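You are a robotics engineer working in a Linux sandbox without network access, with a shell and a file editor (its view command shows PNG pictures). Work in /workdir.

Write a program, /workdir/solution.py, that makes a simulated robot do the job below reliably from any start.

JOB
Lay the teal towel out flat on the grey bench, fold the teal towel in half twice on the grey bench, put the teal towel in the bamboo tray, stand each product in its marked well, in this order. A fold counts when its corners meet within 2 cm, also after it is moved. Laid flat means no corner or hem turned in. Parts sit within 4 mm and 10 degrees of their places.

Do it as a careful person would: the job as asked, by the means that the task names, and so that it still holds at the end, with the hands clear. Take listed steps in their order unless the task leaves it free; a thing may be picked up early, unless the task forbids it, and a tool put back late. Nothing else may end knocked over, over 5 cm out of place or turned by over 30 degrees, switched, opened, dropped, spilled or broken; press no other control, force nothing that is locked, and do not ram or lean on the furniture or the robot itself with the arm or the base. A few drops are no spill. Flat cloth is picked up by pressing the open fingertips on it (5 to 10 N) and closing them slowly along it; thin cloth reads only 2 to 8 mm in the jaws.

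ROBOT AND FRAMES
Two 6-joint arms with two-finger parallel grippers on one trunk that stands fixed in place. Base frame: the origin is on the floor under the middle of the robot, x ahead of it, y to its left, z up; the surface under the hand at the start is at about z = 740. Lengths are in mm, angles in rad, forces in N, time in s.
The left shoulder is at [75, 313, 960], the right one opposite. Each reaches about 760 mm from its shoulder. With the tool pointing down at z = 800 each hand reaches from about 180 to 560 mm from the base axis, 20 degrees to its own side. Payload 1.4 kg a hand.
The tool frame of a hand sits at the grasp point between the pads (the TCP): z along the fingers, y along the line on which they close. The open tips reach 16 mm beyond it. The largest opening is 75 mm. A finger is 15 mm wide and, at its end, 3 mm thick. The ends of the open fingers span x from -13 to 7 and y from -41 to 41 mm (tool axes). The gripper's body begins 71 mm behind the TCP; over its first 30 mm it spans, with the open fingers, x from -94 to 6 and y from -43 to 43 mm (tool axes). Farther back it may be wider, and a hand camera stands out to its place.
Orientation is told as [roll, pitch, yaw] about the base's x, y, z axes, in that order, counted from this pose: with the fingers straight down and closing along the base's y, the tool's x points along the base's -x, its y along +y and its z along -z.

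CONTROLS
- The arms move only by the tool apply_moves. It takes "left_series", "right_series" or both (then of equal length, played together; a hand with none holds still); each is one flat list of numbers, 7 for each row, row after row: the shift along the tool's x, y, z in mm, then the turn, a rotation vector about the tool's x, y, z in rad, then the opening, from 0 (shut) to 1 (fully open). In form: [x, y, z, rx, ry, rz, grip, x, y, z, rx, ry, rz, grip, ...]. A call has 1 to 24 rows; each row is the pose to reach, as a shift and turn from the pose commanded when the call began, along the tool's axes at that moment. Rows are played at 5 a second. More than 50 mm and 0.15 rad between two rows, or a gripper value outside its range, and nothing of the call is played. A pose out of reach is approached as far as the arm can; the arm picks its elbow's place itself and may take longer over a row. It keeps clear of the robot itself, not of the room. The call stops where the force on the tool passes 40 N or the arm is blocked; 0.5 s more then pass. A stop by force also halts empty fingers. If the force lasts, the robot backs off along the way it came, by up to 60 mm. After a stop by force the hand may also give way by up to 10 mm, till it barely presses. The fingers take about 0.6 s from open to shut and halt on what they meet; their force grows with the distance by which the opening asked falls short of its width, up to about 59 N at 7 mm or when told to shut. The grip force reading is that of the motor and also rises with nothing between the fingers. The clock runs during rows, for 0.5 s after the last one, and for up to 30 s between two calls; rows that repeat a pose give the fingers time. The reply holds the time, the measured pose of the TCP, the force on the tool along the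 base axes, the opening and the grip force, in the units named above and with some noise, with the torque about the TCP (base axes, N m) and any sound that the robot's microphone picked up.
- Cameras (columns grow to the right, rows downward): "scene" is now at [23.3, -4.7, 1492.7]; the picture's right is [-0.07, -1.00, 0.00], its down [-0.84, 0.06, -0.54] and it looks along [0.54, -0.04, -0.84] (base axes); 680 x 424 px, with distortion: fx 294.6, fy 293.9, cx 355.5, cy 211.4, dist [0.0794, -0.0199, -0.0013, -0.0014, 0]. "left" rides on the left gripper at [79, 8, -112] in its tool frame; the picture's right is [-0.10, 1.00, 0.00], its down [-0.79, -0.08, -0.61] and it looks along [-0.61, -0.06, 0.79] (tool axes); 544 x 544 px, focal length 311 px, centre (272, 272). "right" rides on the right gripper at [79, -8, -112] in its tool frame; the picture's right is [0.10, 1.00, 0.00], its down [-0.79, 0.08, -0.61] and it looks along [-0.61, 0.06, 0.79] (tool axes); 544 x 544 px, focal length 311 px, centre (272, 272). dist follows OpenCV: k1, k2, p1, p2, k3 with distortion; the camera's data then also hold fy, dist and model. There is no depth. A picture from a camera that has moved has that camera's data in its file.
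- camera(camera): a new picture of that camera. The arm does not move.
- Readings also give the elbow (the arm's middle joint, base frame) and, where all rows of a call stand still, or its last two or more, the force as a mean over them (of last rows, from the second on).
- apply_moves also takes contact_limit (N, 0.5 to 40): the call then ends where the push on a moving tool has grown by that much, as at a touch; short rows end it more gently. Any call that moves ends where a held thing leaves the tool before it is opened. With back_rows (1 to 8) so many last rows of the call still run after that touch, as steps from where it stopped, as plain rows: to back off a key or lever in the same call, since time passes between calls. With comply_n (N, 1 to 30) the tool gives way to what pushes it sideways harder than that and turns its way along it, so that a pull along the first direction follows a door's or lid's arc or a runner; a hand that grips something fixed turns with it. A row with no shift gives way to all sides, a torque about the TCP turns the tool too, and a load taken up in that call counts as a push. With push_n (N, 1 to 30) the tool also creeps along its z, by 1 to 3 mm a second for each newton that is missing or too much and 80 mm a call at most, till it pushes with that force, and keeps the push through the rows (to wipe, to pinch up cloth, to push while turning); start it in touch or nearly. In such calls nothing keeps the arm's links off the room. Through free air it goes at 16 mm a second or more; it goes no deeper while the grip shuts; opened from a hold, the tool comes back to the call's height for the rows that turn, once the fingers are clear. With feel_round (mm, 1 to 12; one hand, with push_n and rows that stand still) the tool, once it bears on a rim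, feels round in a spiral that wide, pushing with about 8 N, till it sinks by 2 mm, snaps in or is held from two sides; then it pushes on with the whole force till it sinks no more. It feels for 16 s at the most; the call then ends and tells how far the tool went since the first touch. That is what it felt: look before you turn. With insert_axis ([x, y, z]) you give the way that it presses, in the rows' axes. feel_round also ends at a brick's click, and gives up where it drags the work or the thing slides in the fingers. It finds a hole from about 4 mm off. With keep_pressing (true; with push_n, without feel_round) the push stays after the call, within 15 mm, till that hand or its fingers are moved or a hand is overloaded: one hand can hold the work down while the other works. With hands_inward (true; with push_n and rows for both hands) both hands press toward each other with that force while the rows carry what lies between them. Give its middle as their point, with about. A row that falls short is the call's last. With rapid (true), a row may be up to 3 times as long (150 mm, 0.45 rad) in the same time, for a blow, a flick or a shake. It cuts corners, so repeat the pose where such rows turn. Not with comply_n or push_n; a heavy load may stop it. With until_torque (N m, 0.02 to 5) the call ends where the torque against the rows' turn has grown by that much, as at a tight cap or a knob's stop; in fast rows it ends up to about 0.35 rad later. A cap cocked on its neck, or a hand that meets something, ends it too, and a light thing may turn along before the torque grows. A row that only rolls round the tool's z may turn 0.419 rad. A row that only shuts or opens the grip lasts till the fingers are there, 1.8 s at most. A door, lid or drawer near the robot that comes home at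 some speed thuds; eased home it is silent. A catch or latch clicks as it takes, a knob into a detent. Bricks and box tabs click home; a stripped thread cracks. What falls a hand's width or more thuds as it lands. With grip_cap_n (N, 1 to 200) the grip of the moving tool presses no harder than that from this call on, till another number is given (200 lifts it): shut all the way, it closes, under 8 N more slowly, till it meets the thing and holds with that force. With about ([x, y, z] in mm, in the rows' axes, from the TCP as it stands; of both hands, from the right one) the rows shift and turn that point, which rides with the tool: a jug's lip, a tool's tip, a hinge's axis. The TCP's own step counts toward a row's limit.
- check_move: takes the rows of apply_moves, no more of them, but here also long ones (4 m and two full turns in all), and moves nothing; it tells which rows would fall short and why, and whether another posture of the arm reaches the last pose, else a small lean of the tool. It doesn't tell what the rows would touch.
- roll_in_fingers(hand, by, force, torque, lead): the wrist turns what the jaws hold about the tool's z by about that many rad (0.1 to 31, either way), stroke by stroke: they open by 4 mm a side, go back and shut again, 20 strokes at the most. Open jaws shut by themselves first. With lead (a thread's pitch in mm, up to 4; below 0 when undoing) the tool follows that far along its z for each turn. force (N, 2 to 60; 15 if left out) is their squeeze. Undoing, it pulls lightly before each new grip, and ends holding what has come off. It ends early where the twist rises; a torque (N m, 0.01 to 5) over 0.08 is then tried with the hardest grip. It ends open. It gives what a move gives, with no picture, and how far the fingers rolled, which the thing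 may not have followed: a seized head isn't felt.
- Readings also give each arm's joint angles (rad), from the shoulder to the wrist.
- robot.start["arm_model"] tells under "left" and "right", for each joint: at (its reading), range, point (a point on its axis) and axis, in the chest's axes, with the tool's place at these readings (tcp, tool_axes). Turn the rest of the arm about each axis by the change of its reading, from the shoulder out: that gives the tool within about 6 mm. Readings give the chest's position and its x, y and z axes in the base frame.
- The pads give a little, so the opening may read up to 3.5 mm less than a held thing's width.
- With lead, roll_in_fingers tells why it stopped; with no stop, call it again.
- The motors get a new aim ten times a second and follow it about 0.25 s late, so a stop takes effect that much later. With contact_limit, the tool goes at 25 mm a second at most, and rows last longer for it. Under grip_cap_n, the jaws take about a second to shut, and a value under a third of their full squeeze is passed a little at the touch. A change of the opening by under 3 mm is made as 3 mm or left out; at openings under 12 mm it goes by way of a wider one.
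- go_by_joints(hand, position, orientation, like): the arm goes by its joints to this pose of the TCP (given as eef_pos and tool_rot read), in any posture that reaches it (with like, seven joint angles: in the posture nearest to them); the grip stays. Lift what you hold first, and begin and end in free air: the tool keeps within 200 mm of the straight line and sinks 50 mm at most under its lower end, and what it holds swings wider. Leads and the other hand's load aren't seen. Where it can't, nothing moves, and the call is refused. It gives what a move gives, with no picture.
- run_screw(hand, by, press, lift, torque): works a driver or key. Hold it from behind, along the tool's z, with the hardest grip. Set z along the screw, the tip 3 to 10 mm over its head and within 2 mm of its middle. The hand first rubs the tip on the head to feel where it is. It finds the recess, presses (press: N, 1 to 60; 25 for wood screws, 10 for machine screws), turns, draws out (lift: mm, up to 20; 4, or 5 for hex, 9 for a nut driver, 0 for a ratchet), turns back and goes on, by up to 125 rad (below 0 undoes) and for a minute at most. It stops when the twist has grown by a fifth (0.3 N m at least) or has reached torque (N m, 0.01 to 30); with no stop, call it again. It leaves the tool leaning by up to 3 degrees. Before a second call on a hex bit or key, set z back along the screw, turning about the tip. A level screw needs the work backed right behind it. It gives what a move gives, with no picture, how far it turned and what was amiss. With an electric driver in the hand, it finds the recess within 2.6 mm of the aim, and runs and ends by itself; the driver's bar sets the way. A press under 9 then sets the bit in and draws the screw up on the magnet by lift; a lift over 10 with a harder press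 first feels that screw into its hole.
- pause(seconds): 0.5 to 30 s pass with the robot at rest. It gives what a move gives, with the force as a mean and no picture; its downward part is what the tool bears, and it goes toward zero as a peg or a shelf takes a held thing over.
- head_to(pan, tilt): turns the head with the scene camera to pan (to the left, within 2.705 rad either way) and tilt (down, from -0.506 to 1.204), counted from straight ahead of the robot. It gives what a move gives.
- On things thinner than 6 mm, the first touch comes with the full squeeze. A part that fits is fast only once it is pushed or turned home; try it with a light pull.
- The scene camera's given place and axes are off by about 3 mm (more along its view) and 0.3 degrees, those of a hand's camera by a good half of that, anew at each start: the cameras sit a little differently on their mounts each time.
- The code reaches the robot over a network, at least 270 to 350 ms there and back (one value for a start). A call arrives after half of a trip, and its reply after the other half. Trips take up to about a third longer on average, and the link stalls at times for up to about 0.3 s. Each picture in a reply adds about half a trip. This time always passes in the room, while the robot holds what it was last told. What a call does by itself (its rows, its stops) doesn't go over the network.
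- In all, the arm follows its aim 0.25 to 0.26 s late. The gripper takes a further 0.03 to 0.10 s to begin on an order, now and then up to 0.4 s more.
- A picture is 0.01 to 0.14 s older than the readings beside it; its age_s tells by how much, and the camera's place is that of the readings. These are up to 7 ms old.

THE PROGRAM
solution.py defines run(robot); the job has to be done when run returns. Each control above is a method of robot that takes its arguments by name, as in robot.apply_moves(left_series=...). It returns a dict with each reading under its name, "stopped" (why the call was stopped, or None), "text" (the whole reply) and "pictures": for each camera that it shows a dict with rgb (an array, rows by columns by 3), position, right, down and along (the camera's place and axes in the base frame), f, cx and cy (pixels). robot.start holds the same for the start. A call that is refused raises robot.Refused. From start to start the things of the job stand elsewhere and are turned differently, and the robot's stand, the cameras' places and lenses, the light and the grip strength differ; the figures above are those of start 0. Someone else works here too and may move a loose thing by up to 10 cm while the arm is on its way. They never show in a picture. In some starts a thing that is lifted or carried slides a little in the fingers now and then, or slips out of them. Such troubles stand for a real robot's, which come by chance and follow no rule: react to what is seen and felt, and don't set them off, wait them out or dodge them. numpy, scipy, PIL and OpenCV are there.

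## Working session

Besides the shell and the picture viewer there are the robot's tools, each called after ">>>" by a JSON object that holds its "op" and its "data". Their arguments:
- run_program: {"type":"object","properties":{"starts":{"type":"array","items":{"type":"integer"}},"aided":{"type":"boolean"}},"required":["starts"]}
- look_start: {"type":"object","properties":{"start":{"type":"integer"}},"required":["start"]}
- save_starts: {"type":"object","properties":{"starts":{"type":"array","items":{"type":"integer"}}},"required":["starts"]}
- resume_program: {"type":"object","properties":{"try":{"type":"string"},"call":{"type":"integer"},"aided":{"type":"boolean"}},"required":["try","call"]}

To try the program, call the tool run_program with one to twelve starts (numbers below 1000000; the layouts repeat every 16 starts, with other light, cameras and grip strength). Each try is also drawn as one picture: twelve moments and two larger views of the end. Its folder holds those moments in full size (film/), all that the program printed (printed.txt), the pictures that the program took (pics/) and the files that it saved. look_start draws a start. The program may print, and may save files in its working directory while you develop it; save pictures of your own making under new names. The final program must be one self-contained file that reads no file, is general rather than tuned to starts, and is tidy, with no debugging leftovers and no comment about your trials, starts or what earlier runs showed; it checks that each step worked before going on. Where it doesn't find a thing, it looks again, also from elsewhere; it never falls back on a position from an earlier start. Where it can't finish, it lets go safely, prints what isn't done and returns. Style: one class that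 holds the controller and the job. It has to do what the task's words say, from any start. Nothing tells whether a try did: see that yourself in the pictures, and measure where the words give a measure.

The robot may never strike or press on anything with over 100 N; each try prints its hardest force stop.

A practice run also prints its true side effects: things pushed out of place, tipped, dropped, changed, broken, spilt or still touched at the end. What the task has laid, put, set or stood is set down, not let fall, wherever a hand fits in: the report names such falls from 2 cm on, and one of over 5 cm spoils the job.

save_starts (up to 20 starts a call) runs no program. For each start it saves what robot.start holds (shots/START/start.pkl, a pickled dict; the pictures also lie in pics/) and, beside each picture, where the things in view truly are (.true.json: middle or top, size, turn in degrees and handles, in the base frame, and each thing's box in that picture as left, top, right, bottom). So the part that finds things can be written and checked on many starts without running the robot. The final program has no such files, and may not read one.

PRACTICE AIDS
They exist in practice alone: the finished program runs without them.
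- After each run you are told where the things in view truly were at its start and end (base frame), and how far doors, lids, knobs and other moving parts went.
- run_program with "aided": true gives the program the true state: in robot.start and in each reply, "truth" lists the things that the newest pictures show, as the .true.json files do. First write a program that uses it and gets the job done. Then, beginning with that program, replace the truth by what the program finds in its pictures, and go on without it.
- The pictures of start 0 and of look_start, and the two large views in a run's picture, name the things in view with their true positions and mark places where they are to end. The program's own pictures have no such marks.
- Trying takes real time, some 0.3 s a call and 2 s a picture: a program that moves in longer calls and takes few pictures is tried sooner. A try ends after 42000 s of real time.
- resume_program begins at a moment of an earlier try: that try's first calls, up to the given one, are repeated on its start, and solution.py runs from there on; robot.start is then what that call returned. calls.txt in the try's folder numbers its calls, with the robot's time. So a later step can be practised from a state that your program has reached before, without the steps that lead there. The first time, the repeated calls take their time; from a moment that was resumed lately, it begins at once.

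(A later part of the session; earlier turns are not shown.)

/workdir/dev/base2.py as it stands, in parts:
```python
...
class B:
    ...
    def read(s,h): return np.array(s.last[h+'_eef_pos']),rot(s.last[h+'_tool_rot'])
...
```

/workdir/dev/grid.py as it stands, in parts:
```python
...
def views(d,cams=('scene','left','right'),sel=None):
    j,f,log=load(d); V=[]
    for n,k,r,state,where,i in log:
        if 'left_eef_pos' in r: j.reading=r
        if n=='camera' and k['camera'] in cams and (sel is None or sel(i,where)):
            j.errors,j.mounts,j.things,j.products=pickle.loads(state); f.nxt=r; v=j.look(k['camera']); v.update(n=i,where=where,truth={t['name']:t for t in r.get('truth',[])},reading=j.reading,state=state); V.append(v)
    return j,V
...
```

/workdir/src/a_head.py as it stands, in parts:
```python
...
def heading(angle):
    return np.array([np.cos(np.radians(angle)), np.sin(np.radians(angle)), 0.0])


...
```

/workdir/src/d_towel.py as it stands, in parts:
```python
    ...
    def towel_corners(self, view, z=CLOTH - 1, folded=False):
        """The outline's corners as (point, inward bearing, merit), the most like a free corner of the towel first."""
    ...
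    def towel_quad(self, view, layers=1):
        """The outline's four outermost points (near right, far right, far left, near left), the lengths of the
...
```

View /workdir/tmp/a.png

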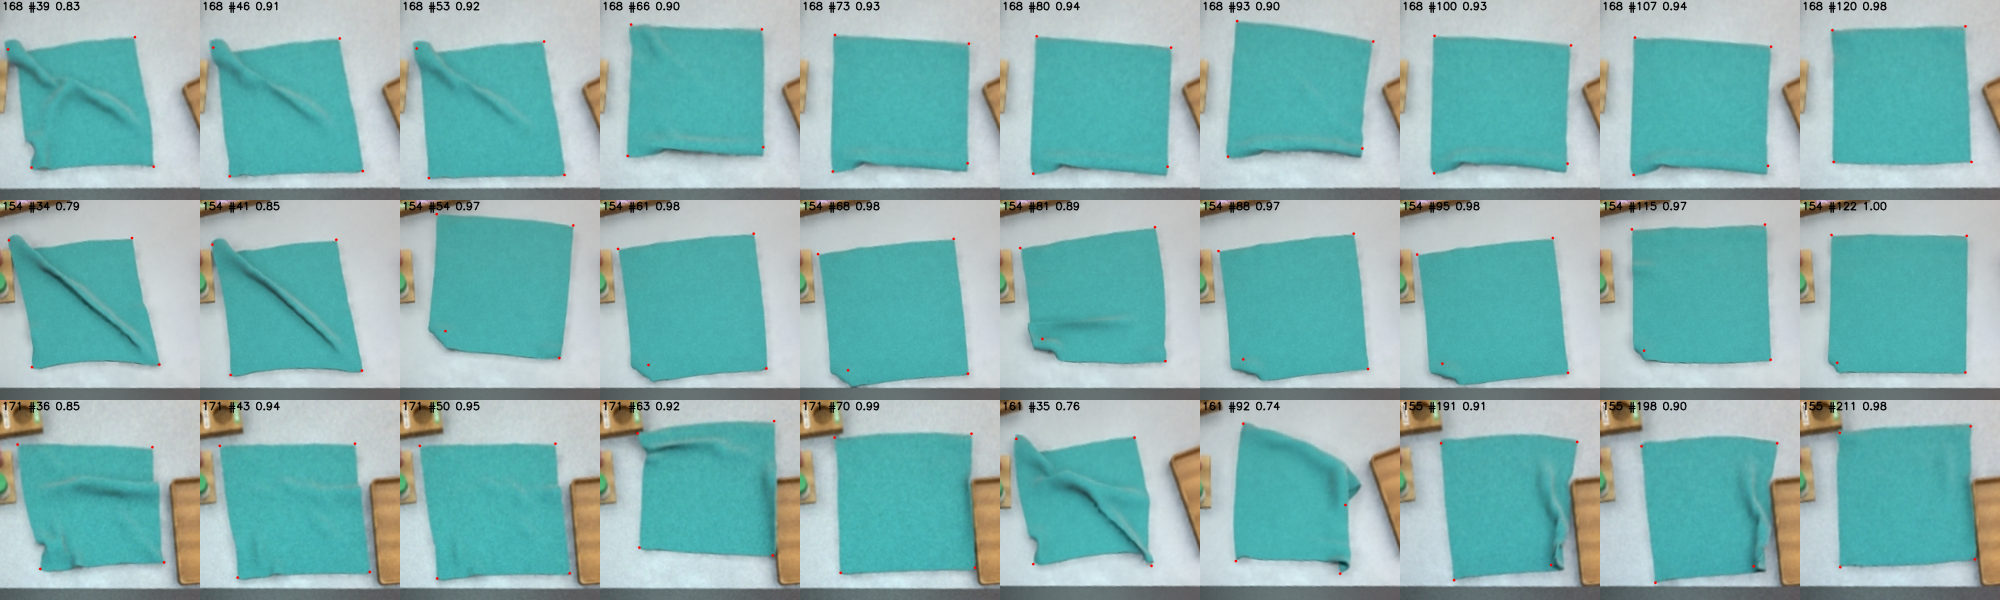

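```bash
cd /workdir && cat > tmp/fm.py <<'E'
exec(open('/workdir/dev/grid.py').read().split("if __name__")[0])
for d in sorted(glob.glob('/workdir/runs/07[01]*')):
    j,V=views(d,('scene',),lambda i,w:w[2:3]==['lay_flat'] and w[1]=='overlook')
    for v in V:
        t=v['truth'].get('teal towel')
        if not t or t['lies_open']<.93: continue
        q,L,ar=j.towel_quad(v); C=j.towel_corners(v); T=np.array(t['own_corners'])
        cs=[min(C,key=lambda c:np.linalg.norm(c[0]-p)) for p in q]; k=[np.linalg.norm(T-p,axis=1).argmin() for p in q]
        print(d[-3:],v['n'],'%.3f'%ar,t['lies_open'],L.astype(int),'merit',[int(c[2]) for c in cs],'in',[int((T[i]-c[0])@heading(c[1])) for i,c in zip(k,cs)],'z',(T[k,2]-740).astype(int),t['top_z'])
E
python3 tmp/fm.py
```

```text
144 34 0.944 0.96 [301 307 282 301] merit [26, 32, 18, 11] in [1, 0, -3, -1] z [13  3  3  4] 769.0
144 41 0.968 0.99 [305 305 307 302] merit [25, 31, 26, 23] in [2, -1, -4, 0] z [7 3 3 6] 747.0
145 43 0.967 0.97 [305 307 304 300] merit [18, 16, 20, 22] in [2, 0, -2, 0] z [10  3  3  4] 753.0
146 43 0.978 0.97 [305 309 313 301] merit [13, 21, 23, 31] in [5, 0, -3, 1] z [13  3  3  4] 753.0
147 41 0.969 0.98 [304 306 309 301] merit [24, 14, 16, 15] in [1, 0, -1, 0] z [10  3  3  4] 750.0
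148 60 0.973 0.99 [302 299 302 313] merit [20, 30, 13, 32] in [0, 2, -1, -1] z [8 3 3 3] 753.0
148 246 0.950 0.98 [273 309 307 306] merit [27, 32, 32, 24] in [-17, 2, -1, 0] z [5 6 3 3] 753.0
148 253 0.965 1.0 [273 310 312 311] merit [23, 32, 31, 19] in [-16, 2, -1, -1] z [5 6 3 4] 750.0
149 236 0.944 0.96 [308 293 301 305] merit [32, 29, 23, 32] in [2, -4, -5, 2] z [4 3 3 3] 764.0
149 243 0.991 1.0 [309 305 313 310] merit [31, 31, 30, 32] in [2, -4, -4, 3] z [3 3 3 3] 750.0
150 41 0.972 0.99 [305 308 310 300] merit [16, 31, 24, 16] in [4, 0, -1, 0] z [11  3  3  6] 751.0
151 34 0.923 0.94 [297 302 292 288] merit [3, 22, 32, 16] in [0, 0, -3, 0] z [12  3  4  4] 761.0
151 41 0.977 0.99 [305 304 306 304] merit [24, 25, 26, 16] in [0, -1, 0, 0] z [7 3 6 4] 757.0
152 61 0.988 1.0 [305 303 307 311] merit [21, 26, 13, 15] in [0, -1, -1, 2] z [10  3  4  7] 750.0
153 41 0.979 0.99 [307 304 311 304] merit [31, 16, 15, 29] in [0, -1, 0, 0] z [8 3 3 4] 749.0
154 54 0.969 0.99 [298 308 267 304] merit [16, 22, 17, 4] in [1, -3, -1, 36] z [16  3  3  3] 756.0
154 61 0.980 1.0 [306 308 271 307] merit [16, 29, 32, 13] in [2, -1, -2, 37] z [12  3  3  3] 753.0
154 68 0.984 1.0 [306 308 272 312] merit [21, 27, 28, 13] in [1, -1, -2, 38] z [9 3 3 3] 753.0
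154 88 0.970 0.99 [306 307 271 309] merit [32, 28, 32, 19] in [1, -3, -2, 36] z [3 3 3 3] 758.0
154 95 0.977 1.0 [306 308 270 312] merit [29, 23, 30, 20] in [1, -2, -2, 36] z [3 3 3 3] 758.0
154 115 0.969 0.98 [305 302 294 290] merit [31, 24, 18, -2] in [2, -2, -3, 19] z [3 3 3 3] 754.0
154 122 0.999 1.0 [309 305 310 294] merit [28, 18, 23, 3] in [2, -2, -3, 21] z [3 3 3 3] 750.0
155 41 0.975 0.96 [310 304 309 298] merit [12, 32, 14, 14] in [2, 1, 2, 1] z [6 3 3 4] 756.0
155 211 0.984 0.97 [304 302 305 311] merit [9, 28, 4, 32] in [2, 2, 8, 0] z [11  5  7  6] 759.0
155 218 1.020 1.0 [310 308 315 314] merit [15, 28, 14, 30] in [2, 2, 4, 0] z [10  5  3  6] 757.0
160 35 0.933 0.95 [295 308 289 293] merit [14, 27, 29, 16] in [-2, 0, 1, 0] z [16  3  3  3] 758.0
160 42 0.981 0.99 [307 310 309 298] merit [27, 17, 27, 31] in [-1, 0, 1, -1] z [7 3 3 4] 750.0
162 35 0.936 0.95 [284 306 297 293] merit [10, 31, 24, 29] in [0, 0, 1, 0] z [13  3  3  3] 759.0
162 42 0.986 1.0 [306 304 311 303] merit [18, 30, 32, 20] in [0, 0, 1, -1] z [9 3 3 4] 749.0
163 42 0.970 0.97 [306 305 308 303] merit [20, 22, 29, 24] in [0, -2, 2, 3] z [7 3 3 4] 751.0
164 54 0.988 0.99 [304 303 306 310] merit [25, 26, 29, 16] in [-2, 2, 0, -2] z [6 3 3 8] 752.0
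166 54 1.004 1.0 [313 304 308 313] merit [32, 14, 19, 22] in [4, 2, -3, -1] z [6 5 3 4] 750.0
167 37 0.924 0.94 [297 309 302 280] merit [12, 32, 15, 20] in [2, 2, 0, -1] z [14  3  6  3] 760.0
167 44 0.976 0.99 [305 308 311 301] merit [18, 28, 17, 29] in [2, 2, -1, -1] z [7 3 4 4] 753.0
168 53 0.924 0.93 [304 293 312 308] merit [17, 26, 5, 22] in [0, -2, 16, 2] z [ 8  3 29  6] 770.0
168 73 0.935 0.95 [286 306 309 305] merit [17, 14, 24, 19] in [12, -2, 0, 2] z [3 3 3 4] 761.0
168 80 0.941 0.95 [287 305 309 305] merit [16, 10, 18, 15] in [15, -3, -1, 2] z [3 3 3 3] 761.0
168 100 0.929 0.94 [285 309 309 303] merit [22, 17, 28, 10] in [13, -3, 0, 3] z [3 3 3 3] 760.0
168 107 0.940 0.95 [288 307 309 306] merit [27, 11, 21, 10] in [13, -2, 0, 3] z [3 3 3 3] 760.0
168 120 0.977 0.99 [305 300 299 310] merit [32, 15, 15, 21] in [-1, -4, 0, 2] z [3 3 6 5] 753.0
170 42 0.968 0.98 [305 305 310 296] merit [16, 25, 24, 22] in [3, -2, -4, 2] z [6 3 3 4] 752.0
171 43 0.941 0.93 [293 305 305 300] merit [18, 24, 18, 26] in [3, -3, -1, 3] z [7 3 3 5] 758.0
171 50 0.949 0.95 [295 305 305 303] merit [26, 27, 14, 12] in [3, -3, -1, 3] z [7 3 3 6] 757.0
171 70 0.988 1.0 [303 309 308 308] merit [11, 30, 26, 18] in [5, -3, 0, 3] z [7 3 4 6] 762.0
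172 42 0.953 0.96 [288 305 308 305] merit [27, 25, 18, 21] in [1, -2, -2, 0] z [6 3 3 5] 761.0
172 49 0.969 0.98 [293 305 309 310] merit [23, 29, 19, 26] in [1, -1, -2, 0] z [7 3 3 5] 759.0
173 35 0.954 0.96 [300 312 301 286] merit [16, 22, 15, 22] in [2, -5, 0, 9] z [14  3  3  3] 762.0
173 42 0.981 0.97 [311 310 310 295] merit [22, 26, 16, 32] in [6, -5, -1, 9] z [9 3 3 4] 762.0
```

```bash
cd /workdir && wc -l src/*.py && cat src/a_head.py src/b_arm.py
```

```text
  320 src/a_head.py
  166 src/b_arm.py
  288 src/c_see.py
  103 src/d_towel.py
  136 src/d_wares.py
  370 src/e_cloth.py
   63 src/f_wares.py
  225 src/g_place.py
  105 src/h_job.py
 1776 total
"""Lay the towel flat, fold it twice, put it in the tray and stand the products in the caddy.

Lengths are in mm and angles in degrees, unless a name or comment says otherwise. A pose is a pair
(position, rotation matrix) in the base frame. The job thinks in true poses: the arms' joint offsets
are measured with the cameras first, and every command and reading is corrected for them.
"""
from contextlib import suppress
from functools import cache
from itertools import product

import cv2
import numpy as np
from scipy.ndimage import gaussian_filter1d, minimum_filter1d
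from scipy.spatial.transform import Rotation

HANDS = ("left", "right")
SIDE = {"left": 1, "right": -1}
UP = np.array([0.0, 0.0, 1.0])
TOOL_DOWN = np.diag([-1.0, 1.0, -1.0])
TIP = 16.0          # the fingertips reach this far beyond the TCP
OPEN = 75.0
BENCH = 740.0
CLOTH = 745.0       # the top of one layer of towel
SAFE = 912.0        # from this height a hand and what it holds pass over the tallest product
DECK = (155, 865)   # the robot's own deck ends at this x and this z
TOWEL = 315.0
CADDY_TOP = 760.0
WELL_FLOOR = 747.0
WOOD = np.array([0.80, 0.56, 0.31])  # colours are relative to the bench's grey

# Balls (x, y, z, radius) in the tool frame that cover the camera, the wrist and the gripper's body.
BALLS = np.array([[92, 0, -115, 20], [-44, 0, -166, 42], [-44, 0, -110, 42],
                  [-5, 28, -80, 18], [-5, -28, -80, 18], [-85, 28, -80, 18], [-85, -28, -80, 18]])

# By the number of layers: where a corner is pinched (along and across), the opening, the fingers' roll, how much
# that grows as they close, their least tilt, and the least gap that shows all the layers to be in the jaws.
PINCHES = {1: (19, 16, 42, 5, 0, 0, 0), 2: (13, 21, 54, 10, 20, 35, 3.2), 4: (6, 76, 48, 18, 20, 0, 5.3)}
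# By the number of layers and the hand: how far short of the near corner the hand lets go, and how far inwards.
# The first fold is laid a little askew, as the outer layer loses that much on its longer way round the second.
FOLDS = {1: {"right": (26, -10), "left": (31, 7)}, 2: {"right": (27, -1), "left": (27, -14)}}
NEAT = 22.5         # corners that meet within 2 cm look at most this far apart, with the cloth's thickness
ATTEMPTS = 8

SPINS = range(-180, 180, 20)  # the grasps that are considered for a product
TILTS = (0, 10, 20, 30, 35, 40, 45, 50, 55, 60)
ANY_TILTS = range(-130, 131, 10)
TIGHT = -10         # the least clearance of a grasp that is tried
NUDGES = ((0, 0), (-1.2, 0), (1.5, 0), (0, 0), (-3, 0), (3, 0), (0, 1.5), (0, -1.5))  # ahead and aside, try by try
GRIP = 30           # N
# The hand camera's views of things near the left arm and far from it: distance, yaw, tilt and roll.
NEAR_VIEWS = [(260, 70, 20, 0), (260, 0, 20, 0), (260, -70, 20, 0)]
FAR_VIEWS = [(280, -60, 20, 30), (340, 0, 35, 0), (280, 60, 20, -30)]

# Each product's radius and height, the radius of its cap and the cap's colour.
SHAPES = {
    "cleanser": (16, 88, 11.2, (1.15, 1.10, 1.05)),
    "toner": (14, 80, 9.8, (1.15, 0.60, 0.80)),
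    "serum": (12, 66, 8.4, (1.00, 0.48, 0.16)),
    "mask": (21, 42, 20.7, (0.42, 0.90, 0.58)),
    "cream": (18, 40, 17.7, (0.60, 0.38, 0.80)),
    "eye gel": (9.5, 56, 6.6, (0.33, 0.53, 0.85)),
}

# Each product's well in the caddy's frame (x, y, radius) and the colour of the well's label.
WELLS = {
    "cleanser": (-64, 38.3, 17.2, (1.12, 1.06, 1.00)),
    "toner": (0, 38.3, 15.2, (0.95, 0.42, 0.52)),
    "serum": (64, 38.3, 13.2, (0.95, 0.40, 0.12)),
    "mask": (-64, -23.9, 22.2, (0.35, 0.75, 0.45)),
    "cream": (0, -23.9, 19.2, (0.60, 0.37, 0.72)),
    "eye gel": (64, -23.9, 10.7, (0.30, 0.45, 0.75)),
}


# ------------------------------------------------------------------ geometry

def heading(angle):
    return np.array([np.cos(np.radians(angle)), np.sin(np.radians(angle)), 0.0])


def bearing(v):
    return np.degrees(np.arctan2(v[1], v[0]))


def unit(v):
    return v / np.maximum(np.linalg.norm(v, axis=-1, keepdims=True), 1e-9)


def at_height(p, z):
    return np.array([p[0], p[1], z], float)


def turn(vector):
    return Rotation.from_rotvec(vector).as_matrix()


def rotvec(R):
    return Rotation.from_matrix(R).as_rotvec()


def halfway(R, S):
    return turn(rotvec(S @ R.T) / 2) @ R


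def swing(a, b):
    """The least rotation that takes the direction a to b."""
    return turn(unit(np.cross(a, b)) * np.arccos(np.clip(unit(a) @ unit(b), -1, 1)))


def wrapped(angle):
    return (angle + 180) % 360 - 180


def squared(angle):
    """The angle from the nearest of the base's axes."""
    return (angle + 45) % 90 - 45


def facing(yaw=0.0, tilt=0.0, roll=0.0):
    """A tool orientation. With a positive tilt the fingers point towards yaw, away from the camera."""
    return Rotation.from_euler("ZYX", [yaw, -tilt, roll], degrees=True).as_matrix() @ TOOL_DOWN


def leaning(R, towards, angle):
    """R with the fingers swung by angle towards a bearing."""
    return turn(np.radians(angle) * heading(towards - 90)) @ R


def by_tips(p, R):
    """The pose that puts the middle of the fingertips at p."""
    return np.asarray(p, float) - TIP * R[:, 2], R


def in_base(tool, held):
    """A product's pose in the base frame, from the tool's pose and its own in the tool's frame."""
    p, R = tool
    return np.r_[p + R @ held[:3], R @ held[3:]]


def in_tool(tool, pose):
    p, R = tool
    return np.r_[(pose[:3] - p) @ R, pose[3:] @ R]


def arm_base(hand):
    return np.array([60.0, 300.0 * SIDE[hand], 960.0])


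def arm_joints(hand, p, R):
    """A point on each joint's axis, the axes, the share of each of the arm's ten errors (six offsets and
    four gains) in each joint's angle, and the angle that is left to the nearest joint limit."""
    base = arm_base(hand)
    wrist = p - 166.5 * R[:, 2] - 44.3 * R[:, 0]
    out = heading(bearing(wrist - base))
    across = np.cross(UP, out)
    pitch = np.arctan2(R[:, 2] @ out, R[2, 2]) % (2 * np.pi)
    link = out * np.sin(pitch) + UP * np.cos(pitch)
    shoulder, knuckle = base + 20 * out, wrist - 73.8 * link
    span = knuckle - shoulder
    bend = np.arccos(np.clip((span @ span - 264 ** 2 - 252.2 ** 2) / (2 * 264 * 252.2), -1, 1))
    lift = np.arctan2(span @ out, span[2]) - np.arctan2(252.2 * np.sin(bend), 264 + 252.2 * np.cos(bend))
    elbow = shoulder + 264 * (out * np.sin(lift) + UP * np.cos(lift))
    normal = np.cross(across, link)
    roll = np.arctan2(R[:, 0] @ np.cross(R[:, 2], normal), R[:, 0] @ normal)
    spare = min(1.536 - abs(pitch - lift - bend - 0.24), 2.06 - abs(roll), 2.8 - bend,
                (510 - np.linalg.norm(span)) / 150)
    gains = np.eye(6, 4) * [np.arctan2(out[1], out[0]), lift - 0.6, bend - 1.5, pitch - lift - bend - 0.8]
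    return (np.array([base, shoulder, elbow, knuckle, wrist, wrist]),
            np.array([UP, across, across, across, -normal, R[:, 2]]), np.c_[np.eye(6), gains], np.degrees(spare))


def wrist_balls(hand, p, R):
    """Balls (x, y, z, radius) that cover the hand, the wrist and its motors."""
    pivots, axes, _, _ = arm_joints(hand, p, R)
    return np.r_[np.c_[BALLS[:, :3] @ R.T + p, BALLS[:, 3]],
                 [[*(pivots[4] + 72 * axes[4]), 40], [*pivots[3], 45], [*(0.7 * pivots[3] + 0.3 * pivots[2]), 40]]]


def hand_balls(opening):
    """Balls (x, y, z, radius) in the tool frame that cover the hand closely; the fingers' ends come first."""
    fingers = [(x, side * (opening / 2 + y), z, 2) for z, thick, back in
               ((15, 2, -7), (0, 6, -22), (-16, 11, -40), (-32, 17, -59), (-50, 25, -80), (-70, 25, -80))
               for side in (-1, 1) for x in (5, back / 2, back) for y in (1, thick)]
    body = [(x, y, z, 12) for x in (-6, -44, -82) for y in (-31, -10, 10, 31) for z in (-83, -105)]
    return np.r_[fingers, body, [(x, 0, -108, 12) for x in (15, 35, 55)], BALLS[:3]]


def project(view, points):
    """Pixels of points; points behind the camera land far outside the picture."""
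    x, y, z = np.moveaxis((np.asarray(points, float) - view["eye"]) @ view["axes"], -1, 0)
    x, y = (np.where(z > 10, v / np.maximum(z, 10), 9).clip(-2, 2) for v in (x, y))
    k1, k2, p1, p2 = view["dist"][:4]
    r = x * x + y * y
    s = 1 + k1 * r + k2 * r * np.minimum(r, 2.5)
    return np.stack([x * s + 2 * p1 * x * y + p2 * (r + 2 * x * x),
                     y * s + 2 * p2 * x * y + p1 * (r + 2 * y * y)], -1) * view["focal"] + view["centre"]


def locate(view, pixels, z):
    """The points at height z that show at these pixels."""
    aim = (np.asarray(pixels, float) - view["centre"]) / view["focal"]
    ray = aim.copy()
    for _ in range(8):
        points = view["eye"] + 100 * np.concatenate([ray, np.ones_like(ray[..., :1])], -1) @ view["axes"].T
        ray += aim - (project(view, points) - view["centre"]) / view["focal"]
    rays = points - view["eye"]
    return view["eye"] + rays * ((z - view["eye"][2]) / np.minimum(rays[..., 2], -1e-6))[..., None]


def sample(image, pixels, outside=0):
    """Image values at an array of pixels with two leading dimensions."""
    return cv2.remap(image, pixels.astype("f4"), None, cv2.INTER_LINEAR, borderValue=(outside,) * 3)


def relative(pose, points):
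    """Points of the base frame in a thing's own frame."""
    return placed((0, 0, -pose[2]), points - at_height(pose, 0))


def ground(x0, x1, y0, y1, z, step):
    """A level grid of points: its columns run along x and its rows along y."""
    x, y = np.meshgrid(np.arange(x0, x1, step), np.arange(y0, y1, step))
    return np.dstack([x, y, np.full(x.shape, z)]).astype(float)


def placed(pose, points):
    """Points of a thing's own frame in the base frame; its pose is (x, y, yaw)."""
    return np.asarray(points, float) @ turn(np.radians(pose[2]) * UP).T + at_height(pose, 0)


# ------------------------------------------------------------------ edge models
# An edge model is a list of (candidates, normal, contrast, coarse). Of the candidate points the one that lies
# outermost in a picture makes the edge; contrast weighs the colour step that is met going along the normal.

def box_edges(half, profile, contrast, spacing, margin, coarse=True, centre=(0, 0), sides=(0, 90, 180, 270)):
    edges = []
    for angle in sides:
        normal, along = heading(angle), heading(angle + 90)
        reach, length = abs(normal[:2] @ half), abs(along[:2] @ half) - margin
        for t in np.linspace(-length, length, max(3, int(2 * length / spacing))):
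            points = [at_height(centre, z) + (reach + out) * normal + t * along for out, z in profile]
            edges.append(((points * 3)[:3], normal, contrast, coarse))
    return edges


def caddy_edges():
    edges = box_edges((100, 65), [(0, BENCH), (0, CADDY_TOP)], (-0.6, 0, 1), 8, 6)
    for x, y, radius, colour in WELLS.values():
        for normal in map(heading, range(0, 360, 12)):
            edges.append(([(x, y, CADDY_TOP) + radius * normal] * 3, normal, (1, 0.7, 0.3), False))
        edges += box_edges((25.2, 5.8), [(0, CADDY_TOP)], unit(WOOD - colour), 6, 3, False, (x, label_row(y)))
    return edges


def label_row(well_y):
    return 13.8 if well_y > 0 else -54.9


def product_model(name):
    """A product as seen from the side, with x across, y towards the camera and z along its axis from its middle:
    points on its edges, the edges' directions, the end face that each needs in view, and points in its cap."""
    radius, height, cap, _ = SHAPES[name]
    top = height / 2
    edges = [((side * (radius if z < top - 21 else cap), 0, z), UP, 0)
             for side in (-1, 1) for z in np.r_[np.linspace(5 - top, top - 24, 5), top - 13, top - 5]]
    for angle in range(15, 360, 30):
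        edges.append((cap * heading(angle) + top * UP, heading(angle + 90), angle > 180))
    for angle in range(30, 360, 60):
        edges.append(((radius - 0.7) * heading(angle) - top * UP, heading(angle + 90), -(angle > 180)))
    inside = [(x * cap, y * cap, top + z) for x, y, z in ((0, 0.3, -2), (-0.6, 0, -4), (0.6, 0, -4), (0, 1, -8))]
    return *(np.array(column, float) for column in zip(*edges)), np.array(inside)


def product_outline(name, pose, eye):
    """Points on a product's exact outline as seen from the eye, the outline's normals there, and each point's
    part: 0 for the sides, 1 for the foot and 2 for the cap's end."""
    radius, height, cap, _ = SHAPES[name]
    axis = unit(pose[3:])
    across = unit(np.cross(eye - pose[:3], axis))
    towards = np.cross(axis, across)
    z = np.r_[3:height - 24:2, height - 11:height - 1:2][:, None]
    r = np.where(z < height - 24, radius, cap)
    sine = (r / ((eye - pose[:3]) @ towards)).clip(0, 1)
    normals = [sine * towards + side * np.sqrt(1 - sine ** 2) * across for side in (-1, 1)]
    points = [pose[:3] + (z - height / 2) * axis + r * normal for normal in normals]
    angles = np.radians(np.arange(4, 360, 8))[:, None]
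    out = np.cos(angles) * across + np.sin(angles) * towards
    for end, r, rounding in ((-axis, radius, 2.0), (axis, cap, 0.8)):
        rim = pose[:3] + (height / 2 - rounding) * end + (r - rounding) * out
        outermost = ((eye - rim) * out).sum(1) * ((eye - rim) @ end) < 0
        normal = unit(np.cross(np.cross(axis, out), eye - rim))
        normal *= np.sign((normal * (out + end)).sum(1, keepdims=True))
        points.append((rim + rounding * normal)[outermost])
        normals.append(normal[outermost])
    return np.concatenate(points), np.concatenate(normals), np.repeat([0, 0, 1, 2], list(map(len, points)))


def underside(name, poses):
    """The height of a product's lowest point."""
    x, y, z = unit(poses[..., 3:]).T
    return poses[..., 2] - SHAPES[name][1] / 2 * abs(z) - SHAPES[name][0] * np.hypot(x, y)


def righted(pose):
    """A product's pose, made upright if it nearly is."""
    return np.r_[pose[:3], UP] if pose[5] > 0.99 else pose


def chroma(rgb):
    log = np.log(np.asarray(rgb, "f4") + 0.06)
    return log - log.mean(-1, keepdims=True)


EDGES = {name: [np.array(column) for column in zip(*edges)] for name, edges in {
    "bench": box_edges((425, 596), [(0, BENCH)], (-0.3, -0.3, -0.3), 12, 15),
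    "tray": box_edges((120, 120), [(0, BENCH), (0, BENCH + 20), (-2, BENCH + 22)], (-0.6, 0, 1), 8, 16),
    "caddy": caddy_edges(),
}.items()}
FURNITURE = list(EDGES)


class Unfinished(Exception):
    """A step of the job can't be completed."""


class Job:
    """The controller of the two arms and the job that it does."""

    def __init__(self, robot):
        self.robot = robot
        self.reading = robot.start
        self.errors = {hand: np.zeros(10) for hand in HANDS}  # of the joints' readings, see arm_joints
        self.mounts = {camera: np.zeros(6) for camera in HANDS + ("scene",)}
        self.sent = {hand: self.read_pose(hand) for hand in HANDS}  # the commanded poses, in the readings' terms
        self.opening = {hand: OPEN for hand in HANDS}
        self.things = {}    # name: (x, y, yaw)
        self.products = {}  # name: middle and axis, as last seen
        self.stood = set()  # the products that are in their wells
        self.head = robot.start["head pan, tilt"]
        self.taken_at = None  # where the left hand can set down the product that it holds
        self.trails = 0     # how often the towel has been trailed over the bench
        self.lane = 0.0     # y of the middle of the free strip of bench in front of the robot

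    # -------------------------------------------------------------- poses

    def read_pose(self, hand):
        angles = self.reading[hand + "_tool_rot"]
        return np.array(self.reading[hand + "_eef_pos"]), Rotation.from_euler("xyz", angles).as_matrix() @ TOOL_DOWN

    def true_pose(self, hand, p, R):
        """Where the tool truly is when it reads as (p, R)."""
        pivots, axes, shares, _ = arm_joints(hand, p, R)
        for pivot, twist in zip(pivots[::-1], turn(axes * (shares @ self.errors[hand])[:, None])[::-1]):
            p, R = pivot + twist @ (p - pivot), twist @ R
        return p, R

    def as_read(self, hand, p, R):
        """How the tool reads when it truly is at (p, R)."""
        read_p, read_R = p, R
        for _ in range(4):
            true_p, true_R = self.true_pose(hand, read_p, read_R)
            read_p, read_R = read_p + p - true_p, turn(rotvec(R @ true_R.T @ read_R))
        return read_p, read_R

    def pose(self, hand):
        return self.true_pose(hand, *self.read_pose(hand))

    def aim(self, hand, shift=(0, 0, 0)):
        """The commanded pose, shifted."""
        p, R = self.true_pose(hand, *self.sent[hand])
        return p + shift, R

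    def tips(self, hand):
        p, R = self.pose(hand)
        return p + TIP * R[:, 2]

    def gap(self, hand):
        return self.reading[hand + "_finger_gap"]

    def room(self, hand, p, R):
        """How well a pose keeps clear of the joint limits, the robot's deck and the bench; below zero it doesn't."""
        balls, radii = BALLS[:, :3] @ R.T + p, BALLS[:, 3]
        deck = np.maximum(balls[:, 0] - DECK[0], balls[:, 2] - DECK[1]) - radii
        return min(arm_joints(hand, *self.as_read(hand, p, R))[3], deck.min() / 2, (balls[:, 2] - radii - BENCH).min())

    def eased(self, hand, tips, R):
        """The pose with the fingertips at tips and, of the orientations near R that have room, the nearest."""
        out = bearing(np.asarray(tips) - arm_base(hand))
        best = (-np.inf, None)
        for twist, lean in sorted(product((0, 6, -6, 12, -12, 20, -20), (0, 7, -7, 14, -14, 21, 28, 36, 45)),
                                  key=np.linalg.norm):
            pose = by_tips(tips, leaning(turn(np.radians(twist) * UP) @ R, out, lean))
            room = self.room(hand, *pose)
            if room > 3:
                return pose
            best = max(best, (room, pose), key=lambda option: option[0])
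        return best[1]

    def station(self, spots):
        """Poses for the hands' (fingertips, orientation): eased, and leaning inwards if the wrists would meet."""
        for lean in range(0, 36, 5):
            middle = np.mean([tips for tips, _ in spots.values()], 0)
            poses = {hand: self.eased(hand, tips, leaning(R, bearing(middle - tips), lean))
                     for hand, (tips, R) in spots.items()}
            if len(poses) == 1:
                break
            a, b = (wrist_balls(hand, *self.as_read(hand, *pose)) for hand, pose in poses.items())
            if (np.linalg.norm(a[:, None, :3] - b[:, :3], axis=2) - a[:, 3:] - b[:, 3]).min() > 35:
                break
        return poses

    # -------------------------------------------------------------- moving

    def play(self, rows, **options):
        """Play each hand's rows of (position, rotation, opening in mm). Tells whether they all ran."""
        for first in range(0, len(next(iter(rows.values()))), 24):
            series = {}
            for hand, own in rows.items():
                origin, frame = self.sent[hand]
                numbers = series[hand + "_series"] = []
                for p, R, self.opening[hand] in own[first:first + 24]:
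                    p, R = self.sent[hand] = self.as_read(hand, p, R)
                    numbers += np.r_[(p - origin) @ frame, rotvec(frame.T @ R), self.opening[hand] / OPEN].tolist()
            self.reading = self.robot.apply_moves(**series, **options)
            ran = not self.reading["stopped"] and "out of reach" not in self.reading["text"]
            if not ran or "push_n" in options:
                self.sent.update({hand: self.read_pose(hand) for hand in rows})
            if not ran:
                return False
        return True

    def move(self, paths, step=40, opening=None, rest=1, **options):
        """Move the hands together, each through its list of poses, in rows of at most step mm."""
        rows = {hand: [self.aim(hand)] for hand in paths}
        for poses in zip(*paths.values()):
            legs = {hand: (*rows[hand][-1], p - rows[hand][-1][0], rotvec(R @ rows[hand][-1][1].T))
                    for hand, (p, R) in zip(paths, poses)}
            count = 1 + int(max(max(np.linalg.norm(shift) / step, np.linalg.norm(twist) / 0.13)
                                for _, _, shift, twist in legs.values()))
            for hand, (p, R, shift, twist) in legs.items():
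                rows[hand] += [(p + shift * i / count, turn(twist * i / count) @ R) for i in range(1, count + 1)]
        return self.play({hand: [(*pose, self.opening[hand] if opening is None else opening)
                                 for pose in own[1:] + own[-1:] * rest] for hand, own in rows.items()}, **options)

    def shift(self, hands, by, **options):
        return self.move({hand: [self.aim(hand, by)] for hand in hands}, **options)

    def carry(self, stations, **options):
        """Move through stations, each the (fingertips, orientation) of every hand that moves."""
        poses = [self.station(spots) for spots in stations]
        return self.move({hand: [pose[hand] for pose in poses] for hand in poses[0]}, **options)

    def travel(self, poses, **options):
        """Take the hands to these poses by a way that passes over everything on the bench. Where the arms are
        stopped, they back away from the robot and from each other and try again."""
        for _ in range(3):
            stations = [{} for _ in range(6)]
            for hand, (p, R) in poses.items():
                start, start_R = self.aim(hand)
                start, end = start + TIP * start_R[:, 2], p + TIP * R[:, 2]
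                middle_R = halfway(start_R, R)
                if np.linalg.norm(rotvec(R @ start_R.T)) > 2:  # the short way round may pass the wrist's stop
                    middle_R = facing(bearing((start + end) / 2 - arm_base(hand)), 20)
                turns = start_R, halfway(start_R, middle_R), middle_R, halfway(middle_R, R), R
                for station, tips, own_R in zip(stations, np.linspace(start, end, 5), turns):
                    station[hand] = at_height(tips, max(tips[2], SAFE - TIP)), own_R
                stations[-1][hand] = end, R
            self.carry(stations, **options)
            off = max(np.linalg.norm(self.tips(hand) - tips) for hand, (tips, _) in stations[-1].items())
            if 12 < off < 35:
                self.sent.update({hand: self.read_pose(hand) for hand in poses})
                self.carry(stations[-1:], **options)
            if off < 35:
                return True
            for hand in poses:
                ahead = np.clip(340 - self.pose(hand)[0][0], -30, 45)
                self.shift([hand], (ahead, 15 * SIDE[hand], 25), step=15)
        return False

    def park(self, hands=HANDS):
        """Move the hands out of the scene camera's view of the bench."""
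        places = {hand: np.array([260, 470 * SIDE[hand], 960]) for hand in hands}
        poses = {hand: (p, facing()) for hand, p in places.items() if np.linalg.norm(self.pose(hand)[0] - p) > 20}
        if poses:
            self.travel(poses, step=46)
```

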